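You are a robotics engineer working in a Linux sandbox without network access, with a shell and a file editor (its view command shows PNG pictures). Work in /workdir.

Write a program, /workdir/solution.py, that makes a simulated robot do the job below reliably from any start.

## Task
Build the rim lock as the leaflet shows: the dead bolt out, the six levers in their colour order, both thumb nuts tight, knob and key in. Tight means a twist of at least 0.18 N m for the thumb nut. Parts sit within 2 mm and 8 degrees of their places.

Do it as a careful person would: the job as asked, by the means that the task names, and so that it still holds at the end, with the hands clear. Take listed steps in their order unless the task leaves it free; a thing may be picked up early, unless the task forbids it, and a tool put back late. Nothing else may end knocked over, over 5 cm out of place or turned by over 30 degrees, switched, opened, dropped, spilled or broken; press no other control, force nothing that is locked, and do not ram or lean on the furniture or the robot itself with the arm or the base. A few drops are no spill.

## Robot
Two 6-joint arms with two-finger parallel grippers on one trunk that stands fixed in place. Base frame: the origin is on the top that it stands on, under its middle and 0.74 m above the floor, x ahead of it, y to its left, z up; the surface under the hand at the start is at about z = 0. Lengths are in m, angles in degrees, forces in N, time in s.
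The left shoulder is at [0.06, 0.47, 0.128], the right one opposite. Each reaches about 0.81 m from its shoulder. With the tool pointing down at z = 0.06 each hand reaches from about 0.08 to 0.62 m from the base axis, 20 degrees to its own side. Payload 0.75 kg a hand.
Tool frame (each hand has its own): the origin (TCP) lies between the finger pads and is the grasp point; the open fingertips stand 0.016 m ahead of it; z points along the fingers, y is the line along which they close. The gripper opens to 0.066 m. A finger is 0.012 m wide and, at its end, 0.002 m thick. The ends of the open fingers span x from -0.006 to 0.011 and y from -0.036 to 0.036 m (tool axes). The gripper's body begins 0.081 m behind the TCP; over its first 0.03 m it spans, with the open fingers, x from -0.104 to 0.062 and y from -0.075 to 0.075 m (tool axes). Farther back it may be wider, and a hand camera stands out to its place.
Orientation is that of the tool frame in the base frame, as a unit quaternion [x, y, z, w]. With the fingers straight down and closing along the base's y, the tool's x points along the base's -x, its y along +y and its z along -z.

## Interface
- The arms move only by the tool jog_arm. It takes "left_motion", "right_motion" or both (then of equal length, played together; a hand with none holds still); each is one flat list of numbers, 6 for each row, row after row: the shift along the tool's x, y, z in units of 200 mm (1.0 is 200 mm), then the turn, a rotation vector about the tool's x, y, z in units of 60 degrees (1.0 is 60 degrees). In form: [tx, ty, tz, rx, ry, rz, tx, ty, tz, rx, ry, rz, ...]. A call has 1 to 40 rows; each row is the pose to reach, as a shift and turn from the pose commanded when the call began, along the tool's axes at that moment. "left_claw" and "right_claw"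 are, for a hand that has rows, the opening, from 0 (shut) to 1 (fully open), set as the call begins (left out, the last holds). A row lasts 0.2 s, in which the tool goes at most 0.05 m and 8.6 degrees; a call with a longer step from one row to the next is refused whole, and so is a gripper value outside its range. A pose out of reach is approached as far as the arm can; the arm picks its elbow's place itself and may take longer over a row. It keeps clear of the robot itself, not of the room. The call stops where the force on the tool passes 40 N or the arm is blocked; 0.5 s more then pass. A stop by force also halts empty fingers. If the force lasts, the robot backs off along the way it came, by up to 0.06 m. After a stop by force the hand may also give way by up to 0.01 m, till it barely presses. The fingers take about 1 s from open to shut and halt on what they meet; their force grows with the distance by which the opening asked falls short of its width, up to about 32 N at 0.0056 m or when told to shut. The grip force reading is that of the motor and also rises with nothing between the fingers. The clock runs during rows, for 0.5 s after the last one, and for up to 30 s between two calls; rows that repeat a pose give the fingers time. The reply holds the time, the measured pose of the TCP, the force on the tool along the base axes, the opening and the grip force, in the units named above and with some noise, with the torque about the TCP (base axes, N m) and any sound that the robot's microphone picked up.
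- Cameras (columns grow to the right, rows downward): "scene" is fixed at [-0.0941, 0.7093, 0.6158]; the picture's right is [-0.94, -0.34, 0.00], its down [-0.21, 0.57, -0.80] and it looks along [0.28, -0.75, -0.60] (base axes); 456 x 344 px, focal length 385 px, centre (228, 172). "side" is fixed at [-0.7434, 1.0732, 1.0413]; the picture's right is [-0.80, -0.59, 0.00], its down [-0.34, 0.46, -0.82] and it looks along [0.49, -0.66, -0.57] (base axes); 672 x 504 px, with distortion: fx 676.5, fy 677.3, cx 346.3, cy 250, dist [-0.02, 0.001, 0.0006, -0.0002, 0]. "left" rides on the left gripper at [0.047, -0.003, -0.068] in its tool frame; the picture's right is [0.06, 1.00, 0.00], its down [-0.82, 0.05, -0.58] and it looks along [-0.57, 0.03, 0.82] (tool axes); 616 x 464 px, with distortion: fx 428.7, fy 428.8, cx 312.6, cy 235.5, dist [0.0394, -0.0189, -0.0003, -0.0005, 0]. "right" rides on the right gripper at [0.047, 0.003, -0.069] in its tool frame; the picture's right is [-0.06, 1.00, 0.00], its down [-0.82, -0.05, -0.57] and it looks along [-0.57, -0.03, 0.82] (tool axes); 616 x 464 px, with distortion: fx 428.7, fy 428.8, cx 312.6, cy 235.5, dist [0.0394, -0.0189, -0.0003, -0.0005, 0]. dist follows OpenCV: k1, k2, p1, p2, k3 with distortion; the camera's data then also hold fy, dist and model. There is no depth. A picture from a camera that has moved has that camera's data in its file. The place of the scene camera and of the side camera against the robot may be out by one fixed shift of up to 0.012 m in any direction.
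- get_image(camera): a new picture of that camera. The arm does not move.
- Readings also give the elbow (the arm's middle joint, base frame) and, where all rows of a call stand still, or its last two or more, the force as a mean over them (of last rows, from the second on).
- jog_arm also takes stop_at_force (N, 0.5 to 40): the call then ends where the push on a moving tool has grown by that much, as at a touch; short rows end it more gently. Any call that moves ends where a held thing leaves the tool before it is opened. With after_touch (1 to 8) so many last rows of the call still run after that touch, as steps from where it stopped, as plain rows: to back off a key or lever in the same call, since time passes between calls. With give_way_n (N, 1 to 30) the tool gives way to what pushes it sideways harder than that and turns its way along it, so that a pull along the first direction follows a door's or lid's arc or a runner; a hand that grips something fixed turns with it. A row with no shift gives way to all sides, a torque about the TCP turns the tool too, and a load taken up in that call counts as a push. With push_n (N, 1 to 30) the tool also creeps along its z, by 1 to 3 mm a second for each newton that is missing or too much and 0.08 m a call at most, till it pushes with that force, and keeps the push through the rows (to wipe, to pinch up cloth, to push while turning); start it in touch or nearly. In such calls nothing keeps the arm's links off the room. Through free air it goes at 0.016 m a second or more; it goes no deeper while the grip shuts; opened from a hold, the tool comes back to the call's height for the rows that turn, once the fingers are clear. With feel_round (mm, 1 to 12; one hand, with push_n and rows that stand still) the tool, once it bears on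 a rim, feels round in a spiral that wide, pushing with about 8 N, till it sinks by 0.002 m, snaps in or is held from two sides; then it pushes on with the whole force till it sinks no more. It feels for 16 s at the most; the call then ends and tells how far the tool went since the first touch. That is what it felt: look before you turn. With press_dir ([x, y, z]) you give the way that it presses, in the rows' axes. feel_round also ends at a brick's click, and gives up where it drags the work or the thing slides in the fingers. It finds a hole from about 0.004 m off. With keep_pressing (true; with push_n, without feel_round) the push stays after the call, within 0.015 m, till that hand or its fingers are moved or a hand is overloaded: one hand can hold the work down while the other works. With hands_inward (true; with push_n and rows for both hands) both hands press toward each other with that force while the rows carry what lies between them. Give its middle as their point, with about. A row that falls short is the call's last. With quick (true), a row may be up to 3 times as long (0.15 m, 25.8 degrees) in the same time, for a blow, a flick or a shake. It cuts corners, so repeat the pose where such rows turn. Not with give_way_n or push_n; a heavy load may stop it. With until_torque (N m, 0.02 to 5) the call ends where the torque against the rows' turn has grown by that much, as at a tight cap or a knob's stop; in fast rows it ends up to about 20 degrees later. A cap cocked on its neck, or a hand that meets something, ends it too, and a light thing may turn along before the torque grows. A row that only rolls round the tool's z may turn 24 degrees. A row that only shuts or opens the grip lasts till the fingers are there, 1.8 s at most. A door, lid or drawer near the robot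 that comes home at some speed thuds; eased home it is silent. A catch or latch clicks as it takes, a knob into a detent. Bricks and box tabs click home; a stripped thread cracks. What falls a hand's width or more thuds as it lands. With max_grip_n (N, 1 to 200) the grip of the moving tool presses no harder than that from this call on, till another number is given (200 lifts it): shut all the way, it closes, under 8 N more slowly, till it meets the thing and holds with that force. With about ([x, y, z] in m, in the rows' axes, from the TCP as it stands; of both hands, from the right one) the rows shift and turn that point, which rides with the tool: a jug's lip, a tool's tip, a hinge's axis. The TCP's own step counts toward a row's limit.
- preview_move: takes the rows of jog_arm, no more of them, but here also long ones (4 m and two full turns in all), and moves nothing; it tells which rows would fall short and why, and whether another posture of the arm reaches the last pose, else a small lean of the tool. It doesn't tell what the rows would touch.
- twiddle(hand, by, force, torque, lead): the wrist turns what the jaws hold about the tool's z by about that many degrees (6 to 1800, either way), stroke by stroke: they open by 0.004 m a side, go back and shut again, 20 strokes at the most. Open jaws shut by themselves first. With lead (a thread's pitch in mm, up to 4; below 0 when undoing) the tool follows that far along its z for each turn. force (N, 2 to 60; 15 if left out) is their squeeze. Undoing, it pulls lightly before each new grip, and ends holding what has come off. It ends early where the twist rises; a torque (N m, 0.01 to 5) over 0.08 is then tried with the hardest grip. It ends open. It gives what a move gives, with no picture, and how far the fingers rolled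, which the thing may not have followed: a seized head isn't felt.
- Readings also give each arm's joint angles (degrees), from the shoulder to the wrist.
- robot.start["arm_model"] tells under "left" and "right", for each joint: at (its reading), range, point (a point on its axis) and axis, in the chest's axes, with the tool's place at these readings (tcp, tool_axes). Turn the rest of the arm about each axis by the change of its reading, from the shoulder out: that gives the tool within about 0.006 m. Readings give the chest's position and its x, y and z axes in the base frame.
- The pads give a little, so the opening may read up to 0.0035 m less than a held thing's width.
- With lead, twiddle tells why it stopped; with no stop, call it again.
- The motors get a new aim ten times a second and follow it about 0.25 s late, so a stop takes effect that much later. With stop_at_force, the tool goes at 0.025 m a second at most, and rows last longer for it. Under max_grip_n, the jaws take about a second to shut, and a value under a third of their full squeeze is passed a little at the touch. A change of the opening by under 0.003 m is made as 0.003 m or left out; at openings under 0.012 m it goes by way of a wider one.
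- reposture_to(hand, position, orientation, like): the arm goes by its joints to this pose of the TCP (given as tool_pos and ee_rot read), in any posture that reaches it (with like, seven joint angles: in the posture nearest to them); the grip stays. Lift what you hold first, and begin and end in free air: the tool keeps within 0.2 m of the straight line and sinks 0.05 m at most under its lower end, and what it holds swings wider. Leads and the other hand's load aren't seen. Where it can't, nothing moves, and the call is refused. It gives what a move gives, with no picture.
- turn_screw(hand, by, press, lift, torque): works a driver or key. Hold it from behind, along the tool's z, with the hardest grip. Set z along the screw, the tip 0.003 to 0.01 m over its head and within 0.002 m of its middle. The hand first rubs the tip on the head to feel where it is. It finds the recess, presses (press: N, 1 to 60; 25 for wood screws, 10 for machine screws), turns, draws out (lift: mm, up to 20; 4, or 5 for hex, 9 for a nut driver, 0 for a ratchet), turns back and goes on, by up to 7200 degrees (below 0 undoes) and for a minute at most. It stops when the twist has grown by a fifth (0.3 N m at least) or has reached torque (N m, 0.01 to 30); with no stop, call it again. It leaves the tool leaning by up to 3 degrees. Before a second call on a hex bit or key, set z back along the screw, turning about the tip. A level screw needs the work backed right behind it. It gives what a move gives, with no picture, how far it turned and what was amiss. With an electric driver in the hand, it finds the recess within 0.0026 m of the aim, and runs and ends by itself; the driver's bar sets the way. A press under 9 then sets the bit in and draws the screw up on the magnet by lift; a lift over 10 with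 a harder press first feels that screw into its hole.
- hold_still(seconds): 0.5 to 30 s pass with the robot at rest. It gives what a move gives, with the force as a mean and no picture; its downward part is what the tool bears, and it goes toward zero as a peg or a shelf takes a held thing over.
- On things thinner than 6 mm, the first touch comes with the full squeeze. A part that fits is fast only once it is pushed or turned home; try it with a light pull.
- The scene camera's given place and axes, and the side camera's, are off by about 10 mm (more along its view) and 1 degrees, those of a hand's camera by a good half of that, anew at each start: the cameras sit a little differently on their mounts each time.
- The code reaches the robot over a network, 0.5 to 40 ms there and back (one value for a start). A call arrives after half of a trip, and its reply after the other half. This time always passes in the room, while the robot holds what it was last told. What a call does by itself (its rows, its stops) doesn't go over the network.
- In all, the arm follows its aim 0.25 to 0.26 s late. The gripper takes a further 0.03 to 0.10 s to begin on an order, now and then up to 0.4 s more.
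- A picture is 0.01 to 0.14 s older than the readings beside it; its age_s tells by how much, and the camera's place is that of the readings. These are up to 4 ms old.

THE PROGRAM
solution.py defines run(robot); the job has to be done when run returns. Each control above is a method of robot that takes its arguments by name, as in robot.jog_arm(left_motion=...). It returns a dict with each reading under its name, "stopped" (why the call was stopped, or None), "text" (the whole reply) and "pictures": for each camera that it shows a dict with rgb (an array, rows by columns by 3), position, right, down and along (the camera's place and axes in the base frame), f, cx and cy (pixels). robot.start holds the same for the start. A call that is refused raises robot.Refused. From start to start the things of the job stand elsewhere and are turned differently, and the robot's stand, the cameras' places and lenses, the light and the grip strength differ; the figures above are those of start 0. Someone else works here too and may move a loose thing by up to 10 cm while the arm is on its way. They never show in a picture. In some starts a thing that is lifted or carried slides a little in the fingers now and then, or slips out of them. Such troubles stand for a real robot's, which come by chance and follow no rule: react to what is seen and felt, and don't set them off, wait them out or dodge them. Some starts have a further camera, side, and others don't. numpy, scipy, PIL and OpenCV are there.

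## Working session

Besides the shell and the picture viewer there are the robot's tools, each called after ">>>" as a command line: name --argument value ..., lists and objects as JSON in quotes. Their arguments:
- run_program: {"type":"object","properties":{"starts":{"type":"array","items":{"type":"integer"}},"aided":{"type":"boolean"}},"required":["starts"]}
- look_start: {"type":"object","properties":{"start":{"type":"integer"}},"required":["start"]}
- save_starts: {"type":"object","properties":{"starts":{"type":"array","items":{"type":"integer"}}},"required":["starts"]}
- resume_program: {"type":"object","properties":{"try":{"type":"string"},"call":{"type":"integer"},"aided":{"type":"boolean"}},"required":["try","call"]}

Start 0 reads:
time_s: 0.0
left_tool_pos: [0.4046, 0.3017, 0.218]
left_ee_rot: [0.002, 1.0, 0.005, -0.009]
left_contact_force: [-0.4, 0.0, 0.0]
left_wrist_torque: [-0.02, -0.02, -0.02]
left_grip_width: 0.0661
left_gripper_force: 0.0
left_joint angles: [26.1, 5.4, 0.0, 85.2, 0.0, 90.5, 25.8]
left_elbow: [0.1389, 0.4319, 0.421]
right_tool_pos: [0.2843, -0.0441, 0.2678]
right_ee_rot: [-0.004, 1.0, -0.011, -0.006]
right_contact_force: [-1.1, -0.2, -1.2]
right_wrist_torque: [0.06, 0.01, 0.01]
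right_grip_width: 0.0661
right_gripper_force: 0.0
right_joint angles: [62.2, 32.2, 0.0, 34.8, 0.1, 114.5, 61.7]
right_elbow: [0.158, -0.2841, 0.3501]
chest position: [-0.0001, -0.0, 0.128]
chest axes: [[1.0, 0.0, 0.0], [0.0, 1.0, 0.0], [0.0, 0.0, 1.0]]
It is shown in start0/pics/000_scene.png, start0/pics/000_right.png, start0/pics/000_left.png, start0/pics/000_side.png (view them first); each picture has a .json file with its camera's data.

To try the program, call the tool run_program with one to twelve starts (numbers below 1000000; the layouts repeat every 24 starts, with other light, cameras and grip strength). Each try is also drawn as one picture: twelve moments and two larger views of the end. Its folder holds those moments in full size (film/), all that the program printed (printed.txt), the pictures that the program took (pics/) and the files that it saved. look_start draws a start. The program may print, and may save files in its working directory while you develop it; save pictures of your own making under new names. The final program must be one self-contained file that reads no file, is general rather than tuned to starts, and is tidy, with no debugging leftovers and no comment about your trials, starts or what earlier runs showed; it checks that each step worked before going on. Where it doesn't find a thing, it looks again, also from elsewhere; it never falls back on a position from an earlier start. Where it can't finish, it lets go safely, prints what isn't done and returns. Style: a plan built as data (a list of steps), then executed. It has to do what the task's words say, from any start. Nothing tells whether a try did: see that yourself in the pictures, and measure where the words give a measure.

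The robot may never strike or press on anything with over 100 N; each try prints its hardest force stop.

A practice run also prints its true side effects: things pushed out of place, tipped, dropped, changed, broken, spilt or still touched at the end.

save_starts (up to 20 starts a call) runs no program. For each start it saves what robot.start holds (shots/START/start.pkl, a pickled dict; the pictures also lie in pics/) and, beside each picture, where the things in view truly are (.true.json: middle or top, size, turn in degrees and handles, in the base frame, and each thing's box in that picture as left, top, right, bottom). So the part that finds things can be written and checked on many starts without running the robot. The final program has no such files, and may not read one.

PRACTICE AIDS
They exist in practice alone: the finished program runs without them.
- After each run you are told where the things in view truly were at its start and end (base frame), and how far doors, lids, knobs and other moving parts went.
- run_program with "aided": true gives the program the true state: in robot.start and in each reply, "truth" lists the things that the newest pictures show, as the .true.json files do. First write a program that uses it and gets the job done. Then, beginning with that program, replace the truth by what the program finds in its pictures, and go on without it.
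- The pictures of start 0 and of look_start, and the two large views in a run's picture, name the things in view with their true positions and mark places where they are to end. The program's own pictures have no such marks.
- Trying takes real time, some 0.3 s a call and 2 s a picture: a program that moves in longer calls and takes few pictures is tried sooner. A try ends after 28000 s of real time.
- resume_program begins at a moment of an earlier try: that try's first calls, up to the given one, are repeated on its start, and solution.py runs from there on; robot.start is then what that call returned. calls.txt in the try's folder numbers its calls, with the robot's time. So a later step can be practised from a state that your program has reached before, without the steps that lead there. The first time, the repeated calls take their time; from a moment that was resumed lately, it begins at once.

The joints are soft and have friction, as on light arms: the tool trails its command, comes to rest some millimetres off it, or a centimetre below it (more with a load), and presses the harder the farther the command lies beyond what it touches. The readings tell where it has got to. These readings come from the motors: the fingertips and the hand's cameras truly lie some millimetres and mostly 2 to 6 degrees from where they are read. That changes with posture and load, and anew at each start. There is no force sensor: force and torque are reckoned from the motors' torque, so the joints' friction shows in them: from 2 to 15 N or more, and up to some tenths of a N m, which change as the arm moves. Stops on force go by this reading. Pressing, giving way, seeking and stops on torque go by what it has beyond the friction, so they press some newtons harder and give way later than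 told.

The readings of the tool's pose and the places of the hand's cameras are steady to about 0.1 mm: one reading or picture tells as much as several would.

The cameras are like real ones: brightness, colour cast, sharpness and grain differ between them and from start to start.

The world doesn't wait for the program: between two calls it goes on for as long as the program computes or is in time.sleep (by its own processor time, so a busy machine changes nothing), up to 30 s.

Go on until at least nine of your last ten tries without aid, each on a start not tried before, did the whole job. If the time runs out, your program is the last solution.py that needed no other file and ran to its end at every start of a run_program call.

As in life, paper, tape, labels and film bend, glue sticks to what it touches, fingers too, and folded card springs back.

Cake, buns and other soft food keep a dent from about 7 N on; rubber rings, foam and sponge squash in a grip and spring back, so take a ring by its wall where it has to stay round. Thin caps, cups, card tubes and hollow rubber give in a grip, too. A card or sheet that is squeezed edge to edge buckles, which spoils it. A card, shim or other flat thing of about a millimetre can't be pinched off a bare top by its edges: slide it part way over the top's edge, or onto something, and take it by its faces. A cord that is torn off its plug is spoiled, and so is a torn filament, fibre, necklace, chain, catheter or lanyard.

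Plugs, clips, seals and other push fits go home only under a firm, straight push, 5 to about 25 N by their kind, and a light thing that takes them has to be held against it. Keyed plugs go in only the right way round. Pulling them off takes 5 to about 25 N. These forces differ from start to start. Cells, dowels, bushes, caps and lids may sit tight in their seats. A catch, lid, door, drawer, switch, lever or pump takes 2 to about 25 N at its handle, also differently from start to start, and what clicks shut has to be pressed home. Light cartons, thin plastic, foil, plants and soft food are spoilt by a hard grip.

```bash
cd /workdir; ls -laR . | head -50; nproc; free -g; python3 -c "import cv2, scipy, numpy; print(cv2.__version__, scipy.__version__, numpy.__version__)"; pip list 2>/dev/null
```

```text
.:
total 16
drwxr-xr-x  4 agent agent 4096 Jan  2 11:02 .
drwxr-xr-x 22 root  root  4096 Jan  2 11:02 ..
drwxr-xr-x  2 agent agent 4096 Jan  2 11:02 pics
drwxr-xr-x  3 agent agent 4096 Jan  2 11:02 start0

./pics:
total 8
drwxr-xr-x 2 agent agent 4096 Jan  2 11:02 .
drwxr-xr-x 4 agent agent 4096 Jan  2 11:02 ..

./start0:
total 12
drwxr-xr-x 3 agent agent 4096 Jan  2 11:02 .
drwxr-xr-x 4 agent agent 4096 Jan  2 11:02 ..
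drwxr-xr-x 2 agent agent 4096 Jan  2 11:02 pics

./start0/pics:
total 1356
drwxr-xr-x 2 agent agent   4096 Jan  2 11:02 .
drwxr-xr-x 3 agent agent   4096 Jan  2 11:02 ..
-rw-r--r-- 1 agent agent    278 Jan  1  1970 000_left.json
-rw-r--r-- 1 agent agent 249995 Jan  1  1970 000_left.png
-rw-r--r-- 1 agent agent    281 Jan  1  1970 000_right.json
-rw-r--r-- 1 agent agent 318634 Jan  1  1970 000_right.png
-rw-r--r-- 1 agent agent    200 Jan  1  1970 000_scene.json
-rw-r--r-- 1 agent agent 258594 Jan  1  1970 000_scene.png
-rw-r--r-- 1 agent agent    276 Jan  1  1970 000_side.json
-rw-r--r-- 1 agent agent 526814 Jan  1  1970 000_side.png
2
               total        used        free      shared  buff/cache   available
Mem:               3           0           3           0           0           3
Swap:              0           0           0
4.12.0 1.16.1 2.3.5
```

View /workdir/start0/pics/000_scene.png

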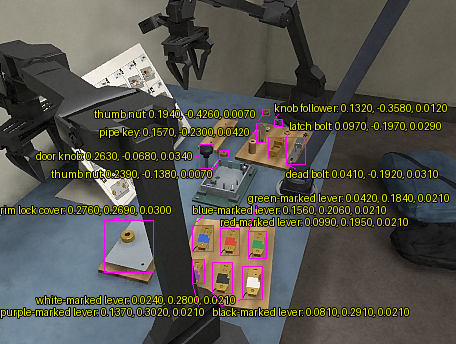

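View /workdir/start0/pics/000_right.png

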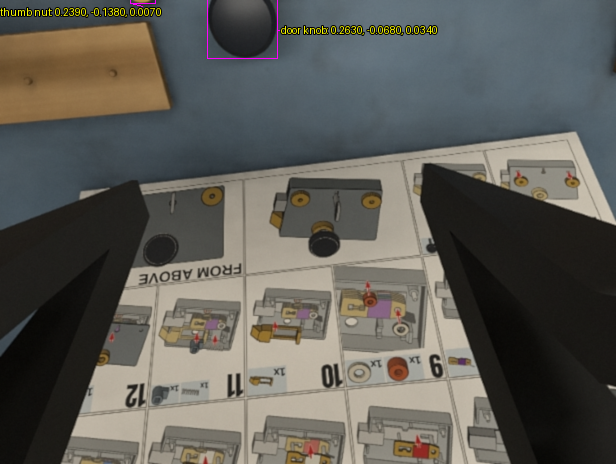

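View /workdir/start0/pics/000_left.png

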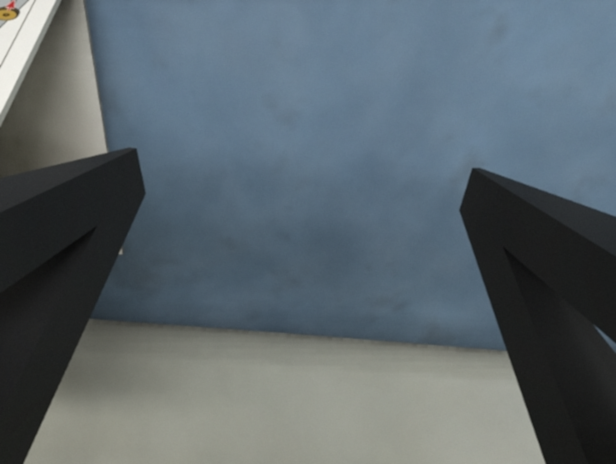

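View /workdir/start0/pics/000_side.png

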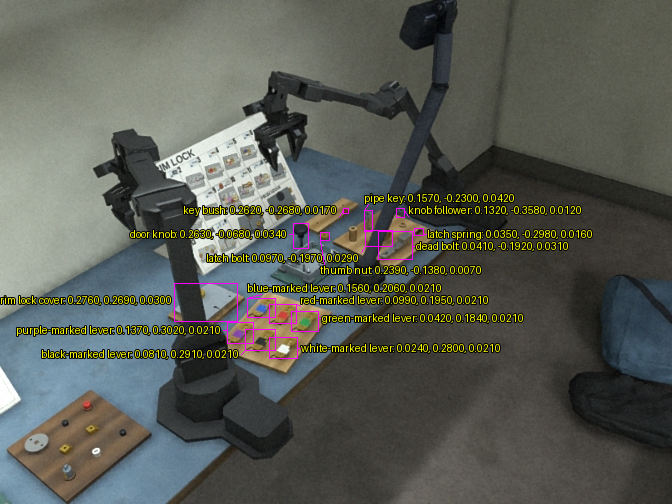

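>>> save_starts --starts '[0,1,2,3,4,5,6,7,8,9,10,11]'

```text
shots/0: start.pkl, pics/000_scene.true.json, pics/000_right.true.json, pics/000_left.true.json, pics/000_side.true.json
shots/1: start.pkl, pics/000_scene.true.json, pics/000_right.true.json, pics/000_left.true.json, pics/000_side.true.json
shots/2: start.pkl, pics/000_scene.true.json, pics/000_right.true.json, pics/000_left.true.json, pics/000_side.true.json
shots/3: start.pkl, pics/000_scene.true.json, pics/000_right.true.json, pics/000_left.true.json, pics/000_side.true.json
shots/4: start.pkl, pics/000_scene.true.json, pics/000_right.true.json, pics/000_left.true.json, pics/000_side.true.json
shots/5: start.pkl, pics/000_scene.true.json, pics/000_right.true.json, pics/000_left.true.json, pics/000_side.true.json
shots/6: start.pkl, pics/000_scene.true.json, pics/000_right.true.json, pics/000_left.true.json, pics/000_side.true.json
shots/7: start.pkl, pics/000_scene.true.json, pics/000_right.true.json, pics/000_left.true.json, pics/000_side.true.json
shots/8: start.pkl, pics/000_scene.true.json, pics/000_right.true.json, pics/000_left.true.json, pics/000_side.true.json
shots/9: start.pkl, pics/000_scene.true.json, pics/000_right.true.json, pics/000_left.true.json, pics/000_side.true.json
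shots/10: start.pkl, pics/000_scene.true.json, pics/000_right.true.json, pics/000_left.true.json, pics/000_side.true.json
shots/11: start.pkl, pics/000_scene.true.json, pics/000_right.true.json, pics/000_left.true.json, pics/000_side.true.json
```

```bash
cd /workdir; cat start0/pics/*.json; ls -R shots | head -40
```

```text
{"position": [0.3578, 0.2986, 0.2883], "right": [-0.0567, 0.9984, 0.0098], "down": [0.8272, 0.0415, 0.5603], "along": [0.5591, 0.0399, -0.8282], "f": 428.7, "cx": 312.6, "cy": 235.5, "fy": 428.8, "dist": [0.0394, -0.0189, -0.0003, -0.0005, 0], "model": "radial", "age_s": 0.031}{"position": [0.2387, -0.0404, 0.3362], "right": [0.0508, 0.9984, -0.0237], "down": [0.8244, -0.0285, 0.5652], "along": [0.5636, -0.0482, -0.8246], "f": 428.7, "cx": 312.6, "cy": 235.5, "fy": 428.8, "dist": [0.0394, -0.0189, -0.0003, -0.0005, 0], "model": "radial", "age_s": 0.045}{"position": [-0.0941, 0.7093, 0.6158], "right": [-0.9386, -0.3449, 0.0], "down": [-0.2079, 0.5658, -0.7979], "along": [0.2752, -0.7489, -0.6028], "f": 385.2, "cx": 228.0, "cy": 172.0, "age_s": 0.048}{"position": [-0.7434, 1.0732, 1.0413], "right": [-0.8044, -0.5941, 0.0], "down": [-0.3394, 0.4595, -0.8208], "along": [0.4876, -0.6602, -0.5712], "f": 676.5, "cx": 346.3, "cy": 250.0, "fy": 677.3, "dist": [-0.02, 0.001, 0.0006, -0.0002, 0], "model": "radial", "age_s": 0.026}shots:
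0
1
10
11
2
3
4
5
6
7
8
9

shots/0:
pics
start.pkl

shots/0/pics:
000_left.json
000_left.png
000_left.true.json
000_right.json
000_right.png
000_right.true.json
000_scene.json
000_scene.png
000_scene.true.json
000_side.json
000_side.png
000_side.true.json

shots/1:
pics
start.pkl

shots/1/pics:
000_left.json
000_left.png
000_left.true.json
```

```bash
cd /workdir; cat shots/0/pics/000_side.true.json; echo; cat shots/0/pics/000_scene.true.json; python3 -c "
import pickle
s=pickle.load(open('shots/0/start.pkl','rb'))
for k,v in s.items():
    if k=='pictures':
        for c,p in v.items(): print(c,{kk:(vv if kk!='rgb' else vv.shape) for kk,vv in p.items()})
    else: print(k,repr(v))
"
```

```text
{"time_s": 0.0, "things": [{"name": "dead bolt", "centre": [0.041, -0.192, 0.031], "size": [0.12, 0.022, 0.022], "yaw": -94.0, "tilt": 0, "foot_top_z": [0.02, 0.042], "box": [378, 231, 412, 259]}, {"name": "red-marked lever", "centre": [0.099, 0.195, 0.021], "size": [0.077, 0.029, 0.002], "yaw": -79.0, "tilt": 0, "foot_top_z": [0.02, 0.023], "box": [269, 304, 296, 323]}, {"name": "white-marked lever", "centre": [0.024, 0.28, 0.021], "size": [0.077, 0.029, 0.002], "yaw": -79.0, "tilt": 0, "foot_top_z": [0.02, 0.023], "box": [269, 337, 297, 358]}, {"name": "blue-marked lever", "centre": [0.156, 0.206, 0.021], "size": [0.077, 0.029, 0.002], "yaw": -79.0, "tilt": 0, "foot_top_z": [0.02, 0.023], "box": [247, 298, 275, 317]}, {"name": "black-marked lever", "centre": [0.081, 0.291, 0.021], "size": [0.077, 0.029, 0.002], "yaw": -79.0, "tilt": 0, "foot_top_z": [0.02, 0.023], "box": [245, 329, 275, 350]}, {"name": "green-marked lever", "centre": [0.042, 0.184, 0.021], "size": [0.077, 0.029, 0.002], "yaw": -79.0, "tilt": 0, "foot_top_z": [0.02, 0.023], "box": [291, 311, 318, 331]}, {"name":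 "purple-marked lever", "centre": [0.137, 0.302, 0.021], "size": [0.077, 0.029, 0.002], "yaw": -79.0, "tilt": 0, "foot_top_z": [0.02, 0.023], "box": [227, 322, 253, 343]}, {"name": "key bush", "centre": [0.262, -0.268, 0.017], "size": [0.014, 0.014, 0.009], "yaw": 88.0, "tilt": 0, "foot_top_z": [0.012, 0.021], "box": [343, 208, 348, 213]}, {"name": "latch bolt", "centre": [0.097, -0.197, 0.029], "size": [0.089, 0.026, 0.018], "yaw": -94.0, "tilt": 0, "foot_top_z": [0.02, 0.038], "box": [365, 230, 392, 246]}, {"name": "knob follower", "centre": [0.132, -0.358, 0.012], "size": [0.024, 0.016, 0.024], "yaw": 155.0, "tilt": 0, "foot_top_z": [0.0, 0.024], "box": [396, 208, 404, 217]}, {"name": "latch spring", "centre": [0.035, -0.298, 0.016], "size": [0.009, 0.009, 0.03], "yaw": 176.0, "tilt": 90, "foot_top_z": [0.012, 0.021], "box": [414, 228, 423, 235]}, {"name": "rim lock cover", "centre": [0.276, 0.269, 0.03], "size": [0.124, 0.092, 0.015], "yaw": -86.0, "tilt": 0, "foot_top_z": [0.022, 0.037], "box": [174, 283, 237, 321]}, {"name": "door knob", "centre": [0.263, -0.068, 0.034], "size": [0.039, 0.04, 0.068], "yaw": -87.0, "tilt": 0, "foot_top_z": [0.0, 0.068], "box": [293, 223, 308, 248]}, {"name": "pipe key", "centre": [0.157, -0.23, 0.042], "size": [0.007, 0.027, 0.06], "yaw": -94.0, "tilt": 0, "foot_top_z": [0.012, 0.072], "box": [364, 210, 372, 231]}, {"name": "thumb nut", "centre": [0.239, -0.138, 0.007], "size": [0.026, 0.026, 0.013], "yaw": 15.0, "tilt": 0, "foot_top_z": [0.0, 0.013], "box": [320, 232, 329, 240]}, {"name": "thumb nut", "centre": [0.194, -0.426, 0.007], "size": [0.026, 0.026, 0.013], "yaw": -40.0, "tilt": 0, "foot_top_z": [0.0, 0.013]}]}
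{"time_s": 0.0, "things": [{"name": "dead bolt", "centre": [0.041, -0.192, 0.031], "size": [0.12, 0.022, 0.022], "yaw": -94.0, "tilt": 0, "foot_top_z": [0.02, 0.042], "box": [286, 137, 305, 164]}, {"name": "red-marked lever", "centre": [0.099, 0.195, 0.021], "size": [0.077, 0.029, 0.002], "yaw": -79.0, "tilt": 0, "foot_top_z": [0.02, 0.023], "box": [220, 228, 239, 255]}, {"name": "white-marked lever", "centre": [0.024, 0.28, 0.021], "size": [0.077, 0.029, 0.002], "yaw": -79.0, "tilt": 0, "foot_top_z": [0.02, 0.023], "box": [242, 266, 262, 299]}, {"name": "blue-marked lever", "centre": [0.156, 0.206, 0.021], "size": [0.077, 0.029, 0.002], "yaw": -79.0, "tilt": 0, "foot_top_z": [0.02, 0.023], "box": [192, 225, 213, 251]}, {"name": "black-marked lever", "centre": [0.081, 0.291, 0.021], "size": [0.077, 0.029, 0.002], "yaw": -79.0, "tilt": 0, "foot_top_z": [0.02, 0.023], "box": [212, 262, 232, 293]}, {"name": "green-marked lever", "centre": [0.042, 0.184, 0.021], "size": [0.077, 0.029, 0.002], "yaw": -79.0, "tilt": 0, "foot_top_z": [0.02, 0.023], "box": [248, 231, 266, 258]}, {"name": "purple-marked lever", "centre": [0.137, 0.302, 0.021], "size": [0.077, 0.029, 0.002], "yaw": -79.0, "tilt": 0, "foot_top_z": [0.02, 0.023], "box": [192, 259, 204, 283]}, {"name": "key bush", "centre": [0.262, -0.268, 0.017], "size": [0.014, 0.014, 0.009], "yaw": 88.0, "tilt": 0, "foot_top_z": [0.012, 0.021]}, {"name": "latch bolt", "centre": [0.097, -0.197, 0.029], "size": [0.089, 0.026, 0.018], "yaw": -94.0, "tilt": 0, "foot_top_z": [0.02, 0.038], "box": [268, 137, 285, 157]}, {"name": "knob follower", "centre": [0.132, -0.358, 0.012], "size": [0.024, 0.016, 0.024], "yaw": 155.0, "tilt": 0, "foot_top_z": [0.0, 0.024], "box": [274, 119, 282, 126]}, {"name": "latch spring", "centre": [0.035, -0.298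, 0.016], "size": [0.009, 0.009, 0.03], "yaw": 176.0, "tilt": 90, "foot_top_z": [0.012, 0.021]}, {"name": "rim lock cover", "centre": [0.276, 0.269, 0.03], "size": [0.124, 0.092, 0.015], "yaw": -86.0, "tilt": 0, "foot_top_z": [0.022, 0.037], "box": [104, 220, 153, 272]}, {"name": "door knob", "centre": [0.263, -0.068, 0.034], "size": [0.039, 0.04, 0.068], "yaw": -87.0, "tilt": 0, "foot_top_z": [0.0, 0.068], "box": [199, 144, 213, 168]}, {"name": "pipe key", "centre": [0.157, -0.23, 0.042], "size": [0.007, 0.027, 0.06], "yaw": -94.0, "tilt": 0, "foot_top_z": [0.012, 0.072], "box": [256, 123, 265, 142]}, {"name": "thumb nut", "centre": [0.239, -0.138, 0.007], "size": [0.026, 0.026, 0.013], "yaw": 15.0, "tilt": 0, "foot_top_z": [0.0, 0.013], "box": [219, 150, 228, 157]}, {"name": "thumb nut", "centre": [0.194, -0.426, 0.007], "size": [0.026, 0.026, 0.013], "yaw": -40.0, "tilt": 0, "foot_top_z": [0.0, 0.013], "box": [262, 109, 269, 115]}]}stopped None
text 'time_s: 0.0\nleft_tool_pos: [0.4046, 0.3017, 0.218]\nleft_ee_rot: [0.002, 1.0, 0.005, -0.009]\nleft_contact_force: [-0.4, 0.0, 0.0]\nleft_wrist_torque: [-0.02, -0.02, -0.02]\nleft_grip_width: 0.0661\nleft_gripper_force: 0.0\nleft_joint angles: [26.1, 5.4, 0.0, 85.2, 0.0, 90.5, 25.8]\nleft_elbow: [0.1389, 0.4319, 0.421]\nright_tool_pos: [0.2843, -0.0441, 0.2678]\nright_ee_rot: [-0.004, 1.0, -0.011, -0.006]\nright_contact_force: [-1.1, -0.2, -1.2]\nright_wrist_torque: [0.06, 0.01, 0.01]\nright_grip_width: 0.0661\nright_gripper_force: 0.0\nright_joint angles: [62.2, 32.2, 0.0, 34.8, 0.1, 114.5, 61.7]\nright_elbow: [0.158, -0.2841, 0.3501]\nchest position: [-0.0001, -0.0, 0.128]\nchest axes: [[1.0, 0.0, 0.0], [0.0, 1.0, 0.0], [0.0, 0.0, 1.0]]'
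time_s 0.0
left_tool_pos [0.4046, 0.3017, 0.218]
left_ee_rot [0.002, 1.0, 0.005, -0.009]
left_contact_force [-0.4, 0.0, 0.0]
left_wrist_torque [-0.02, -0.02, -0.02]
left_grip_width 0.0661
left_gripper_force 0.0
left_joint angles [26.1, 5.4, 0.0, 85.2, 0.0, 90.5, 25.8]
left_elbow [0.1389, 0.4319, 0.421]
right_tool_pos [0.2843, -0.0441, 0.2678]
right_ee_rot [-0.004, 1.0, -0.011, -0.006]
right_contact_force [-1.1, -0.2, -1.2]
right_wrist_torque [0.06, 0.01, 0.01]
right_grip_width 0.0661
right_gripper_force 0.0
right_joint angles [62.2, 32.2, 0.0, 34.8, 0.1, 114.5, 61.7]
right_elbow [0.158, -0.2841, 0.3501]
chest position [-0.0001, -0.0, 0.128]
chest axes [[1.0, 0.0, 0.0], [0.0, 1.0, 0.0], [0.0, 0.0, 1.0]]
scene {'position': array([-0.0941,  0.7093,  0.6158]), 'right': array([-0.9386, -0.3449,  0.    ]), 'down': array([-0.2079,  0.5658, -0.7979]), 'along': array([ 0.2752, -0.7489, -0.6028]), 'f': 385.2, 'cx': 228.0, 'cy': 172.0, 'age_s': 0.048, 'rgb': (344, 456, 3)}
right {'position': array([ 0.2387, -0.0404,  0.3362]), 'right': array([ 0.0508,  0.9984, -0.0237]), 'down': array([ 0.8244, -0.0285,  0.5652]), 'along': array([ 0.5636, -0.0482, -0.8246]), 'f': 428.7, 'cx': 312.6, 'cy': 235.5, 'fy': 428.8, 'dist': array([ 0.0394, -0.0189, -0.0003, -0.0005,  0.    ]), 'model': 'radial', 'age_s': 0.045, 'rgb': (464, 616, 3)}
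left {'position': array([0.3578, 0.2986, 0.2883]), 'right': array([-0.0567,  0.9984,  0.0098]), 'down': array([0.8272, 0.0415, 0.5603]), 'along': array([ 0.5591,  0.0399, -0.8282]), 'f': 428.7, 'cx': 312.6, 'cy': 235.5, 'fy': 428.8, 'dist': array([ 0.0394, -0.0189, -0.0003, -0.0005,  0.    ]), 'model': 'radial', 'age_s': 0.031, 'rgb': (464, 616, 3)}
side {'position': array([-0.7434,  1.0732,  1.0413]), 'right': array([-0.8044, -0.5941,  0.    ]), 'down': array([-0.3394,  0.4595, -0.8208]), 'along': array([ 0.4876, -0.6602, -0.5712]), 'f': 676.5, 'cx': 346.3, 'cy': 250.0, 'fy': 677.3, 'dist': array([-0.02  ,  0.001 ,  0.0006, -0.0002,  0.    ]), 'model': 'radial', 'age_s': 0.026, 'rgb': (504, 672, 3)}
arm_model {'left': {'at': [26.08, 5.4, 0.0, 85.24, -0.05, 90.54, 25.84], 'range': [[-175.0, 175.0], [-104.0, 70.0], [0.0, 0.0], [2.0, 178.0], [-175.0, 175.0], [-105.0, 126.0], [-175.0, 175.0]], 'point': [[0.06, 0.47, -0.048], [0.06, 0.47, 0.0], [0.06, 0.47, 0.0], [0.1386, 0.4315, 0.2931], [0.3182, 0.3436, 0.2909], [0.408, 0.2997, 0.2898], [0.4061, 0.3007, 0.1851]], 'axis': [[0.0, 0.0, -1.0], [0.4396, 0.8982, 0.0], [0.0, 0.0, 0.0], [0.4396, 0.8982, 0.0], [-0.8981, 0.4396, 0.0111], [0.4396, 0.8982, 0.0008], [0.018, -0.0097, 0.9998]], 'slides': [False, False, False, False, False, False, False], 'tcp': [0.4045, 0.3016, 0.0901], 'tool_axes': [[-0.9998, 0.0034, 0.0173], [0.0035, 0.9999, 0.0097], [-0.0172, 0.0097, -0.9998]]}, 'right': {'at': [62.22, 32.2, 0.0, 34.79, 0.07, 114.49, 61.72], 'range': [[-175.0, 175.0], [-104.0, 70.0], [0.0, 0.0], [2.0, 178.0], [-175.0, 175.0], [-105.0, 126.0], [-175.0, 175.0]], 'point': [[0.06, -0.47, -0.048], [0.06, -0.47, 0.0], [0.06, -0.47, 0.0], [0.158, -0.284, 0.2222], [0.2438, -0.1211, 0.3003], [0.2867, -0.0397, 0.3394], [0.2854, -0.042, 0.2347]],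 'axis': [[0.0, 0.0, 1.0], [-0.8847, 0.4661, 0.0], [0.0, 0.0, 0.0], [-0.8847, 0.4661, 0.0], [0.429, 0.8143, 0.3909], [-0.8849, 0.4657, 0.0011], [-0.013, -0.0223, -0.9997]], 'slides': [False, False, False, False, False, False, False], 'tcp': [0.2842, -0.0441, 0.1397], 'tool_axes': [[-0.9999, -0.0083, 0.0124], [-0.0085, 0.9997, -0.0222], [-0.0122, -0.0223, -0.9997]]}}
```

>>> save_starts --starts '[12,13,14,15,16,17,18,19,20,21,22,23]'

```text
shots/12: start.pkl, pics/000_scene.true.json, pics/000_right.true.json, pics/000_left.true.json, pics/000_side.true.json
shots/13: start.pkl, pics/000_scene.true.json, pics/000_right.true.json, pics/000_left.true.json, pics/000_side.true.json
shots/14: start.pkl, pics/000_scene.true.json, pics/000_right.true.json, pics/000_left.true.json, pics/000_side.true.json
shots/15: start.pkl, pics/000_scene.true.json, pics/000_right.true.json, pics/000_left.true.json, pics/000_side.true.json
shots/16: start.pkl, pics/000_scene.true.json, pics/000_right.true.json, pics/000_left.true.json, pics/000_side.true.json
shots/17: start.pkl, pics/000_scene.true.json, pics/000_right.true.json, pics/000_left.true.json, pics/000_side.true.json
shots/18: start.pkl, pics/000_scene.true.json, pics/000_right.true.json, pics/000_left.true.json, pics/000_side.true.json
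shots/19: start.pkl, pics/000_scene.true.json, pics/000_right.true.json, pics/000_left.true.json, pics/000_side.true.json
shots/20: start.pkl, pics/000_scene.true.json, pics/000_right.true.json, pics/000_left.true.json, pics/000_side.true.json
shots/21: start.pkl, pics/000_scene.true.json, pics/000_right.true.json, pics/000_left.true.json, pics/000_side.true.json
shots/22: start.pkl, pics/000_scene.true.json, pics/000_right.true.json, pics/000_left.true.json, pics/000_side.true.json
shots/23: start.pkl, pics/000_scene.true.json, pics/000_right.true.json, pics/000_left.true.json, pics/000_side.true.json
```

```bash
cd /workdir; mkdir -p tmp; cat > tmp/mont.py <<'E'
import cv2,numpy as np,sys
def mont(ims,cols,scale=1.0,labels=None):
    ims=[cv2.resize(i,None,fx=scale,fy=scale,interpolation=cv2.INTER_AREA if scale<1 else cv2.INTER_CUBIC) if scale!=1 else i.copy() for i in ims]
    h=max(i.shape[0] for i in ims);w=max(i.shape[1] for i in ims)
    rows=(len(ims)+cols-1)//cols
    M=np.zeros((rows*h,cols*w,3),np.uint8)
    for k,i in enumerate(ims):
        if labels: cv2.putText(i,str(labels[k]),(3,14),cv2.FONT_HERSHEY_SIMPLEX,0.5,(0,255,255),1)
        M[(k//cols)*h:(k//cols)*h+i.shape[0],(k%cols)*w:(k%cols)*w+i.shape[1]]=i
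    return M
E
python3 -c "
import sys; sys.path.insert(0,'tmp')
from mont import *
for j in range(2):
  ims=[cv2.imread(f'shots/{i}/pics/000_scene.png') for i in range(12*j,12*j+12)]
  cv2.imwrite(f'tmp/m{j}.png',mont(ims,4,1.0,list(range(12*j,12*j+12))))
"
python3 - <<'E'
import json,glob,pickle
import numpy as np
T={}
for i in range(24):
    d={}
    for f in glob.glob(f'/workdir/shots/{i}/pics/*.true.json'):
        for t in json.load(open(f))['things']:
            n=t['name']
            if n=='thumb nut':
                d[(n,tuple(t['centre']))]=t
            else: d[n]=t
    T[i]=d
names=sorted({k if isinstance(k,str) else k[0] for d in T.values() for k in d})
for n in names:
    print(n)
    for i in range(24):
        for k,t in T[i].items():
            if t['name']==n and ('lever' not in n or 'red' in n): print('  ',i,t['centre'],t['yaw'],t['tilt'],t['foot_top_z'],t['size'] if i==0 else '')
E
```

```text
black-marked lever
blue-marked lever
dead bolt
   0 [0.041, -0.192, 0.031] -94.0 0 [0.02, 0.042] [0.12, 0.022, 0.022]
   1 [0.043, -0.191, 0.031] -94.0 0 [0.02, 0.042] 
   2 [0.02, -0.191, 0.031] -93.0 0 [0.02, 0.042] 
   3 [0.042, -0.192, 0.031] -93.0 0 [0.02, 0.042] 
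   4 [0.03, -0.191, 0.031] -93.0 0 [0.02, 0.042] 
   5 [0.042, -0.192, 0.031] -101.0 0 [0.02, 0.042] 
   6 [0.032, -0.2, 0.031] -89.0 0 [0.02, 0.042] 
   7 [0.069, -0.201, 0.031] -95.0 0 [0.02, 0.042] 
   8 [0.042, -0.205, 0.031] -100.0 0 [0.02, 0.042] 
   9 [0.057, -0.205, 0.031] -90.0 0 [0.02, 0.042] 
   10 [0.057, -0.205, 0.031] -90.0 0 [0.02, 0.042] 
   11 [0.057, -0.205, 0.031] -90.0 0 [0.02, 0.042] 
   12 [0.037, -0.198, 0.031] -91.0 0 [0.02, 0.042] 
   13 [0.062, -0.213, 0.031] -89.0 0 [0.02, 0.042] 
   14 [0.051, -0.195, 0.031] -89.0 0 [0.02, 0.042] 
   15 [0.057, -0.205, 0.031] -90.0 0 [0.02, 0.042] 
   16 [0.234, 0.192, 0.031] 89.0 0 [0.02, 0.042] 
   17 [0.032, -0.219, 0.031] -90.0 0 [0.02, 0.042] 
   18 [0.058, -0.214, 0.031] -90.0 0 [0.02, 0.042] 
   19 [0.07, -0.189, 0.031] -96.0 0 [0.02, 0.042] 
   20 [0.057, -0.205, 0.031] -90.0 0 [0.02, 0.042] 
   21 [0.038, -0.216, 0.031] -85.0 0 [0.02, 0.042] 
   22 [0.274, 0.229, 0.031] 103.0 0 [0.02, 0.042] 
   23 [0.03, -0.208, 0.031] -91.0 0 [0.02, 0.042] 
door knob
   0 [0.263, -0.068, 0.034] -87.0 0 [0.0, 0.068] [0.039, 0.04, 0.068]
   1 [0.092, -0.323, 0.025] 143.0 73 [-0.004, 0.053] 
   2 [0.334, -0.355, 0.034] 165.0 0 [0.0, 0.068] 
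   3 [0.266, -0.375, 0.019] 152.0 59 [-0.015, 0.053] 
   4 [0.204, -0.234, 0.034] 15.0 0 [0.0, 0.068] 
   5 [0.338, -0.011, 0.034] -155.0 0 [0.0, 0.068] 
   6 [0.36, -0.302, 0.034] 119.0 0 [0.0, 0.068] 
   7 [0.143, -0.12, 0.018] -70.0 81 [-0.015, 0.051] 
   8 [0.29, -0.317, 0.023] 68.0 68 [-0.008, 0.054] 
   9 [0.239, -0.113, 0.013] -57.0 74 [-0.023, 0.049] 
   10 [0.225, -0.139, 0.034] 115.0 0 [0.0, 0.068] 
   11 [-0.03, -0.146, 0.034] -65.0 0 [0.0, 0.068] 
   12 [-0.025, -0.215, 0.034] -70.0 0 [0.0, 0.068] 
   13 [0.345, -0.333, 0.034] -11.0 0 [0.0, 0.068] 
   14 [0.217, -0.115, 0.013] 164.0 73 [-0.016, 0.041] 
   15 [0.228, -0.295, 0.034] -170.0 0 [0.0, 0.068] 
   17 [0.207, -0.309, 0.034] -161.0 0 [0.0, 0.068] 
   18 [0.345, -0.052, 0.034] -166.0 0 [0.0, 0.068] 
   19 [0.356, -0.262, 0.034] -147.0 0 [0.0, 0.068] 
   20 [-0.016, -0.292, 0.034] -108.0 0 [0.0, 0.068] 
   21 [0.32, -0.311, 0.034] -135.0 0 [0.0, 0.068] 
   22 [-0.035, 0.272, 0.034] -150.0 0 [0.0, 0.068] 
   23 [0.341, 0.056, 0.034] 146.0 0 [0.0, 0.068] 
green-marked lever
key bush
   0 [0.262, -0.268, 0.017] 88.0 0 [0.012, 0.021] [0.014, 0.014, 0.009]
   1 [0.37, -0.261, 0.005] 47.0 0 [0.0, 0.009] 
   2 [0.353, -0.256, 0.005] -7.0 0 [0.0, 0.009] 
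   3 [0.182, -0.398, 0.005] 110.0 0 [0.0, 0.009] 
   4 [0.261, -0.334, 0.007] 177.0 90 [-0.003, 0.016] 
   5 [0.386, -0.184, 0.005] 87.0 0 [0.0, 0.009] 
   6 [0.314, 0.034, 0.005] -163.0 0 [0.0, 0.009] 
   7 [0.338, -0.401, 0.005] -82.0 0 [0.0, 0.009] 
   8 [0.068, 0.014, 0.005] -126.0 0 [0.0, 0.009] 
   9 [0.357, -0.279, 0.005] -178.0 0 [0.0, 0.009] 
   10 [0.369, -0.147, 0.005] -64.0 0 [0.0, 0.009] 
   11 [0.434, -0.293, 0.005] -72.0 0 [0.0, 0.009] 
   12 [0.255, -0.151, 0.007] 29.0 90 [-0.003, 0.016] 
   13 [-0.024, -0.255, 0.005] 68.0 0 [0.0, 0.009] 
   14 [-0.024, -0.212, 0.005] 88.0 0 [0.0, 0.009] 
   15 [0.365, -0.135, 0.005] -147.0 0 [0.0, 0.009] 
   16 [0.306, 0.244, 0.005] 166.0 0 [0.0, 0.009] 
   17 [0.355, -0.071, 0.005] -75.0 0 [0.0, 0.009] 
   18 [0.28, 0.023, 0.005] -21.0 0 [0.0, 0.009] 
   20 [0.253, -0.374, 0.005] 164.0 0 [0.0, 0.009] 
   21 [0.272, -0.001, 0.005] -45.0 0 [0.0, 0.009] 
   22 [-0.079, -0.021, 0.005] 50.0 0 [0.0, 0.009] 
   23 [0.324, -0.168, 0.007] 90.0 90 [-0.003, 0.016] 
knob follower
   0 [0.132, -0.358, 0.012] 155.0 0 [0.0, 0.024] [0.024, 0.016, 0.024]
   1 [0.189, -0.377, 0.012] 152.0 0 [0.0, 0.024] 
   2 [0.211, -0.398, 0.012] 121.0 0 [0.0, 0.024] 
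   3 [0.279, -0.053, 0.012] -72.0 0 [0.0, 0.024] 
   4 [0.287, -0.394, 0.012] 94.0 0 [0.0, 0.024] 
   5 [0.282, -0.353, 0.024] 139.0 0 [0.012, 0.036] 
   6 [0.171, -0.373, 0.008] -177.0 90 [-0.001, 0.017] 
   7 [0.341, -0.207, 0.012] 140.0 0 [0.0, 0.024] 
   8 [0.224, -0.242, 0.01] -167.0 120 [-0.006, 0.026] 
   9 [-0.011, -0.211, 0.012] -64.0 0 [0.0, 0.024] 
   10 [-0.008, -0.187, 0.012] -9.0 0 [0.0, 0.024] 
   11 [0.229, -0.236, 0.012] 80.0 0 [0.0, 0.024] 
   12 [-0.028, -0.155, 0.008] -80.0 90 [-0.001, 0.017] 
   13 [0.335, -0.207, 0.012] -56.0 0 [0.0, 0.024] 
   14 [0.02, -0.294, 0.024] -13.0 0 [0.012, 0.036] 
   15 [0.249, -0.356, 0.012] -18.0 0 [0.0, 0.024] 
   16 [0.038, 0.356, 0.012] -179.0 0 [0.0, 0.024] 
   17 [-0.037, -0.318, 0.008] 88.0 90 [-0.001, 0.017] 
   18 [0.108, -0.057, 0.012] 135.0 0 [0.0, 0.024] 
   19 [-0.016, -0.307, 0.008] 53.0 90 [-0.001, 0.017] 
   20 [0.208, -0.274, 0.024] 76.0 0 [0.012, 0.036] 
   21 [0.272, -0.08, 0.012] -76.0 0 [0.0, 0.024] 
   22 [0.068, 0.275, 0.012] 139.0 0 [0.0, 0.024] 
   23 [0.238, -0.387, 0.012] -13.0 0 [0.0, 0.024] 
latch bolt
   0 [0.097, -0.197, 0.029] -94.0 0 [0.02, 0.038] [0.089, 0.026, 0.018]
   1 [0.099, -0.195, 0.029] -94.0 0 [0.02, 0.038] 
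   2 [0.076, -0.195, 0.029] -93.0 0 [0.02, 0.038] 
   3 [0.098, -0.195, 0.029] -93.0 0 [0.02, 0.038] 
   4 [0.086, -0.195, 0.029] -93.0 0 [0.02, 0.038] 
   5 [0.097, -0.204, 0.029] -101.0 0 [0.02, 0.038] 
   6 [0.088, -0.2, 0.029] -89.0 0 [0.02, 0.038] 
   7 [0.125, -0.206, 0.029] -95.0 0 [0.02, 0.038] 
   8 [0.097, -0.215, 0.029] -100.0 0 [0.02, 0.038] 
   9 [0.113, -0.205, 0.029] -90.0 0 [0.02, 0.038] 
   10 [0.113, -0.205, 0.029] -90.0 0 [0.02, 0.038] 
   11 [0.113, -0.205, 0.029] -90.0 0 [0.02, 0.038] 
   12 [0.093, -0.199, 0.029] -91.0 0 [0.02, 0.038] 
   13 [0.118, -0.213, 0.029] -89.0 0 [0.02, 0.038] 
   14 [0.107, -0.195, 0.029] -89.0 0 [0.02, 0.038] 
   15 [0.113, -0.205, 0.029] -90.0 0 [0.02, 0.038] 
   16 [0.178, 0.193, 0.029] 89.0 0 [0.02, 0.038] 
   17 [0.088, -0.22, 0.029] -90.0 0 [0.02, 0.038] 
   18 [0.114, -0.214, 0.029] -90.0 0 [0.02, 0.038] 
   19 [0.125, -0.196, 0.029] -96.0 0 [0.02, 0.038] 
   20 [0.113, -0.205, 0.029] -90.0 0 [0.02, 0.038] 
   21 [0.094, -0.211, 0.029] -85.0 0 [0.02, 0.038] 
   22 [0.219, 0.217, 0.029] 103.0 0 [0.02, 0.038] 
   23 [0.086, -0.21, 0.029] -91.0 0 [0.02, 0.038] 
latch spring
   0 [0.035, -0.298, 0.016] 176.0 90 [0.012, 0.021] [0.009, 0.009, 0.03]
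   1 [0.037, -0.297, 0.016] 176.0 90 [0.012, 0.021] 
   2 [0.014, -0.297, 0.016] 177.0 90 [0.012, 0.021] 
   3 [0.037, -0.298, 0.016] 177.0 90 [0.012, 0.021] 
   4 [0.025, -0.297, 0.016] 177.0 90 [0.012, 0.021] 
   5 [0.022, -0.297, 0.016] 169.0 90 [0.012, 0.021] 
   6 [0.033, -0.306, 0.016] -179.0 90 [0.012, 0.021] 
   7 [0.061, -0.306, 0.016] 175.0 90 [0.012, 0.021] 
   8 [0.024, -0.31, 0.016] 170.0 90 [0.012, 0.021] 
   9 [0.058, -0.311, 0.016] -180.0 90 [0.012, 0.021] 
   10 [0.058, -0.311, 0.016] -180.0 90 [0.012, 0.021] 
   11 [0.057, -0.311, 0.016] -180.0 90 [0.012, 0.021] 
   12 [0.036, -0.304, 0.016] 179.0 90 [0.012, 0.021] 
   13 [0.063, -0.319, 0.016] -179.0 90 [0.012, 0.021] 
   14 [0.053, -0.301, 0.017] -179.0 90 [0.012, 0.021] 
   15 [0.058, -0.311, 0.016] -180.0 90 [0.012, 0.021] 
   17 [0.032, -0.325, 0.016] 180.0 90 [0.012, 0.021] 
   18 [0.059, -0.32, 0.016] -180.0 90 [0.012, 0.021] 
   19 [0.059, -0.295, 0.016] 174.0 90 [0.012, 0.021] 
   20 [0.057, -0.311, 0.016] -180.0 90 [0.012, 0.021] 
   21 [0.047, -0.321, 0.016] -175.0 90 [0.012, 0.021] 
   22 [0.25, 0.332, 0.016] 13.0 90 [0.012, 0.021] 
   23 [0.029, -0.314, 0.016] 179.0 90 [0.012, 0.021] 
lever board
packing washer
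   1 [0.155, -0.295, 0.022] -94.0 0 [0.02, 0.023] 
   2 [0.132, -0.295, 0.022] -93.0 0 [0.02, 0.023] 
   3 [0.155, -0.295, 0.022] -93.0 0 [0.02, 0.023] 
   4 [0.143, -0.295, 0.022] -93.0 0 [0.02, 0.023] 
   5 [0.139, -0.31, 0.022] -101.0 0 [0.02, 0.023] 
   6 [0.151, -0.296, 0.022] -89.0 0 [0.02, 0.023] 
   8 [0.142, -0.321, 0.022] -100.0 0 [0.02, 0.023] 
   9 [0.175, -0.302, 0.022] -90.0 0 [0.02, 0.023] 
   10 [0.175, -0.302, 0.022] -90.0 0 [0.02, 0.023] 
   11 [0.175, -0.302, 0.022] -90.0 0 [0.02, 0.023] 
   12 [0.153, -0.296, 0.022] -91.0 0 [0.02, 0.023] 
   13 [0.181, -0.308, 0.022] -89.0 0 [0.02, 0.023] 
   14 [0.17, -0.291, 0.022] -89.0 0 [0.02, 0.023] 
   15 [0.175, -0.302, 0.022] -90.0 0 [0.02, 0.023] 
   16 [0.117, 0.29, 0.022] 89.0 0 [0.02, 0.023] 
   17 [0.149, -0.316, 0.022] -90.0 0 [0.02, 0.023] 
   18 [0.177, -0.31, 0.022] -90.0 0 [0.02, 0.023] 
   19 [0.177, -0.298, 0.022] -96.0 0 [0.02, 0.023] 
   21 [0.164, -0.302, 0.022] -85.0 0 [0.02, 0.023] 
   22 [0.137, 0.297, 0.022] 103.0 0 [0.02, 0.023] 
   23 [0.146, -0.307, 0.022] -91.0 0 [0.02, 0.023] 
pipe key
   0 [0.157, -0.23, 0.042] -94.0 0 [0.012, 0.072] [0.007, 0.027, 0.06]
   1 [0.159, -0.228, 0.042] -94.0 0 [0.012, 0.072] 
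   2 [0.136, -0.228, 0.042] -93.0 0 [0.012, 0.072] 
   3 [0.158, -0.228, 0.042] -93.0 0 [0.012, 0.072] 
   4 [0.146, -0.228, 0.042] -93.0 0 [0.012, 0.072] 
   5 [0.152, -0.245, 0.042] -101.0 0 [0.012, 0.072] 
   6 [0.15, -0.229, 0.042] -89.0 0 [0.012, 0.072] 
   7 [0.184, -0.24, 0.042] -95.0 0 [0.012, 0.072] 
   8 [0.153, -0.255, 0.042] -100.0 0 [0.012, 0.072] 
   9 [0.175, -0.235, 0.042] -90.0 0 [0.012, 0.072] 
   10 [0.175, -0.235, 0.042] -90.0 0 [0.012, 0.072] 
   11 [0.175, -0.235, 0.042] -90.0 0 [0.012, 0.072] 
   12 [0.154, -0.229, 0.042] -91.0 0 [0.012, 0.072] 
   13 [0.18, -0.241, 0.042] -89.0 0 [0.012, 0.072] 
   14 [0.17, -0.224, 0.042] -89.0 0 [0.012, 0.072] 
   15 [0.175, -0.235, 0.042] -90.0 0 [0.012, 0.072] 
   16 [0.116, 0.223, 0.042] 89.0 0 [0.012, 0.072] 
   17 [0.15, -0.249, 0.042] -90.0 0 [0.012, 0.072] 
   18 [0.176, -0.243, 0.042] -90.0 0 [0.012, 0.072] 
   19 [0.184, -0.231, 0.042] -96.0 0 [0.012, 0.072] 
   20 [0.175, -0.235, 0.042] -90.0 0 [0.012, 0.072] 
   21 [0.158, -0.236, 0.042] -85.0 0 [0.012, 0.072] 
   22 [0.152, 0.232, 0.042] 103.0 0 [0.012, 0.072] 
   23 [0.147, -0.24, 0.042] -91.0 0 [0.012, 0.072] 
purple-marked lever
red-marked lever
   0 [0.099, 0.195, 0.021] -79.0 0 [0.02, 0.023] [0.077, 0.029, 0.002]
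   1 [0.062, 0.211, 0.021] -91.0 0 [0.02, 0.023] 
   2 [0.087, 0.204, 0.021] -97.0 0 [0.02, 0.023] 
   3 [0.1, 0.169, 0.021] -80.0 0 [0.02, 0.023] 
   4 [0.115, 0.219, 0.021] -88.0 0 [0.02, 0.023] 
   5 [0.106, 0.196, 0.021] -92.0 0 [0.02, 0.023] 
   6 [0.082, 0.199, 0.021] -102.0 0 [0.02, 0.023] 
   7 [0.092, 0.188, 0.021] -77.0 0 [0.02, 0.023] 
   8 [0.098, 0.199, 0.021] -78.0 0 [0.02, 0.023] 
   9 [0.106, 0.182, 0.021] -89.0 0 [0.02, 0.023] 
   10 [0.1, 0.199, 0.021] -84.0 0 [0.02, 0.023] 
   11 [0.107, 0.18, 0.021] -85.0 0 [0.02, 0.023] 
   12 [0.074, 0.185, 0.021] -86.0 0 [0.02, 0.023] 
   13 [0.079, 0.197, 0.021] -96.0 0 [0.02, 0.023] 
   14 [0.091, 0.191, 0.021] -87.0 0 [0.02, 0.023] 
   15 [0.102, 0.193, 0.021] -92.0 0 [0.02, 0.023] 
   16 [0.213, -0.17, 0.021] 95.0 0 [0.02, 0.023] 
   17 [0.082, 0.199, 0.021] -85.0 0 [0.02, 0.023] 
   18 [0.099, 0.198, 0.021] -92.0 0 [0.02, 0.023] 
   19 [0.099, 0.181, 0.021] -81.0 0 [0.02, 0.023] 
   20 [0.088, 0.178, 0.021] -94.0 0 [0.02, 0.023] 
   21 [0.076, 0.195, 0.021] -85.0 0 [0.02, 0.023] 
   22 [0.214, -0.206, 0.021] 79.0 0 [0.02, 0.023] 
   23 [0.084, 0.194, 0.021] -103.0 0 [0.02, 0.023] 
rim lock cover
   0 [0.276, 0.269, 0.03] -86.0 0 [0.022, 0.037] [0.124, 0.092, 0.015]
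   1 [0.286, 0.214, 0.03] -109.0 0 [0.022, 0.037] 
   2 [0.29, 0.251, 0.03] -78.0 0 [0.022, 0.037] 
   3 [0.288, 0.233, 0.03] -82.0 0 [0.022, 0.037] 
   4 [0.292, 0.216, 0.03] -90.0 0 [0.022, 0.037] 
   5 [0.297, 0.209, 0.03] -88.0 0 [0.022, 0.037] 
   6 [0.293, 0.213, 0.03] -73.0 0 [0.022, 0.037] 
   7 [0.286, 0.183, 0.03] -102.0 0 [0.022, 0.037] 
   8 [0.295, 0.199, 0.03] -104.0 0 [0.022, 0.037] 
   9 [0.288, 0.239, 0.03] -80.0 0 [0.022, 0.037] 
   10 [0.277, 0.249, 0.03] -97.0 0 [0.022, 0.037] 
   11 [0.295, 0.236, 0.03] -95.0 0 [0.022, 0.037] 
   12 [0.292, 0.26, 0.03] -115.0 0 [0.022, 0.037] 
   13 [0.306, 0.23, 0.03] -81.0 0 [0.022, 0.037] 
   14 [0.272, 0.217, 0.03] -90.0 0 [0.022, 0.037] 
   15 [0.274, 0.202, 0.03] -90.0 0 [0.022, 0.037] 
   16 [0.016, -0.249, 0.03] 80.0 0 [0.022, 0.037] 
   17 [0.291, 0.251, 0.03] -73.0 0 [0.022, 0.037] 
   18 [0.276, 0.184, 0.03] -94.0 0 [0.022, 0.037] 
   19 [0.288, 0.257, 0.03] -90.0 0 [0.022, 0.037] 
   20 [0.312, 0.206, 0.03] -93.0 0 [0.022, 0.037] 
   21 [0.26, 0.217, 0.03] -87.0 0 [0.022, 0.037] 
   22 [0.018, -0.197, 0.03] 82.0 0 [0.022, 0.037] 
   23 [0.295, 0.213, 0.03] -83.0 0 [0.022, 0.037] 
thumb nut
   0 [0.239, -0.138, 0.007] 15.0 0 [0.0, 0.013] [0.026, 0.026, 0.013]
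   0 [0.194, -0.426, 0.007] -40.0 0 [0.0, 0.013] [0.026, 0.026, 0.013]
   1 [0.418, -0.254, 0.007] 127.0 0 [0.0, 0.013] 
   2 [0.298, 0.033, 0.007] 67.0 0 [0.0, 0.013] 
   3 [0.347, -0.251, 0.007] 77.0 0 [0.0, 0.013] 
   4 [0.22, -0.428, 0.007] 68.0 0 [0.0, 0.013] 
   5 [0.387, -0.288, 0.007] 167.0 0 [0.0, 0.013] 
   6 [0.262, -0.011, 0.007] -114.0 0 [0.0, 0.013] 
   7 [0.418, -0.238, 0.007] 167.0 0 [0.0, 0.013] 
   7 [-0.021, -0.222, 0.007] 148.0 0 [0.0, 0.013] 
   8 [0.326, 0.02, 0.007] 38.0 0 [0.0, 0.013] 
   9 [0.345, -0.007, 0.007] -105.0 0 [0.0, 0.013] 
   10 [0.347, -0.365, 0.007] 35.0 0 [0.0, 0.013] 
   11 [0.367, -0.199, 0.007] 6.0 0 [0.0, 0.013] 
   12 [0.269, -0.072, 0.007] 70.0 0 [0.0, 0.013] 
   13 [0.299, -0.107, 0.007] -164.0 180 [0.0, 0.013] 
   14 [0.332, -0.061, 0.007] -67.0 0 [0.0, 0.013] 
   15 [0.279, 0.035, 0.007] -173.0 0 [0.0, 0.013] 
   16 [0.15, 0.371, 0.007] 24.0 0 [0.0, 0.013] 
   16 [0.017, 0.133, 0.019] -169.0 0 [0.012, 0.025] 
   17 [0.285, -0.075, 0.007] -128.0 0 [0.0, 0.013] 
   18 [0.231, -0.204, 0.007] -152.0 180 [0.0, 0.013] 
   19 [0.292, -0.062, 0.007] 88.0 0 [0.0, 0.013] 
   19 [0.306, 0.049, 0.007] 11.0 0 [0.0, 0.013] 
   20 [0.335, -0.37, 0.007] 125.0 0 [0.0, 0.013] 
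   20 [0.245, -0.217, 0.012] 85.0 58 [-0.006, 0.03] 
   21 [0.322, -0.051, 0.007] -75.0 0 [0.0, 0.013] 
   22 [0.244, 0.083, 0.007] -42.0 0 [0.0, 0.013] 
   23 [0.235, -0.166, 0.007] 89.0 0 [0.0, 0.013] 
white-marked lever
```

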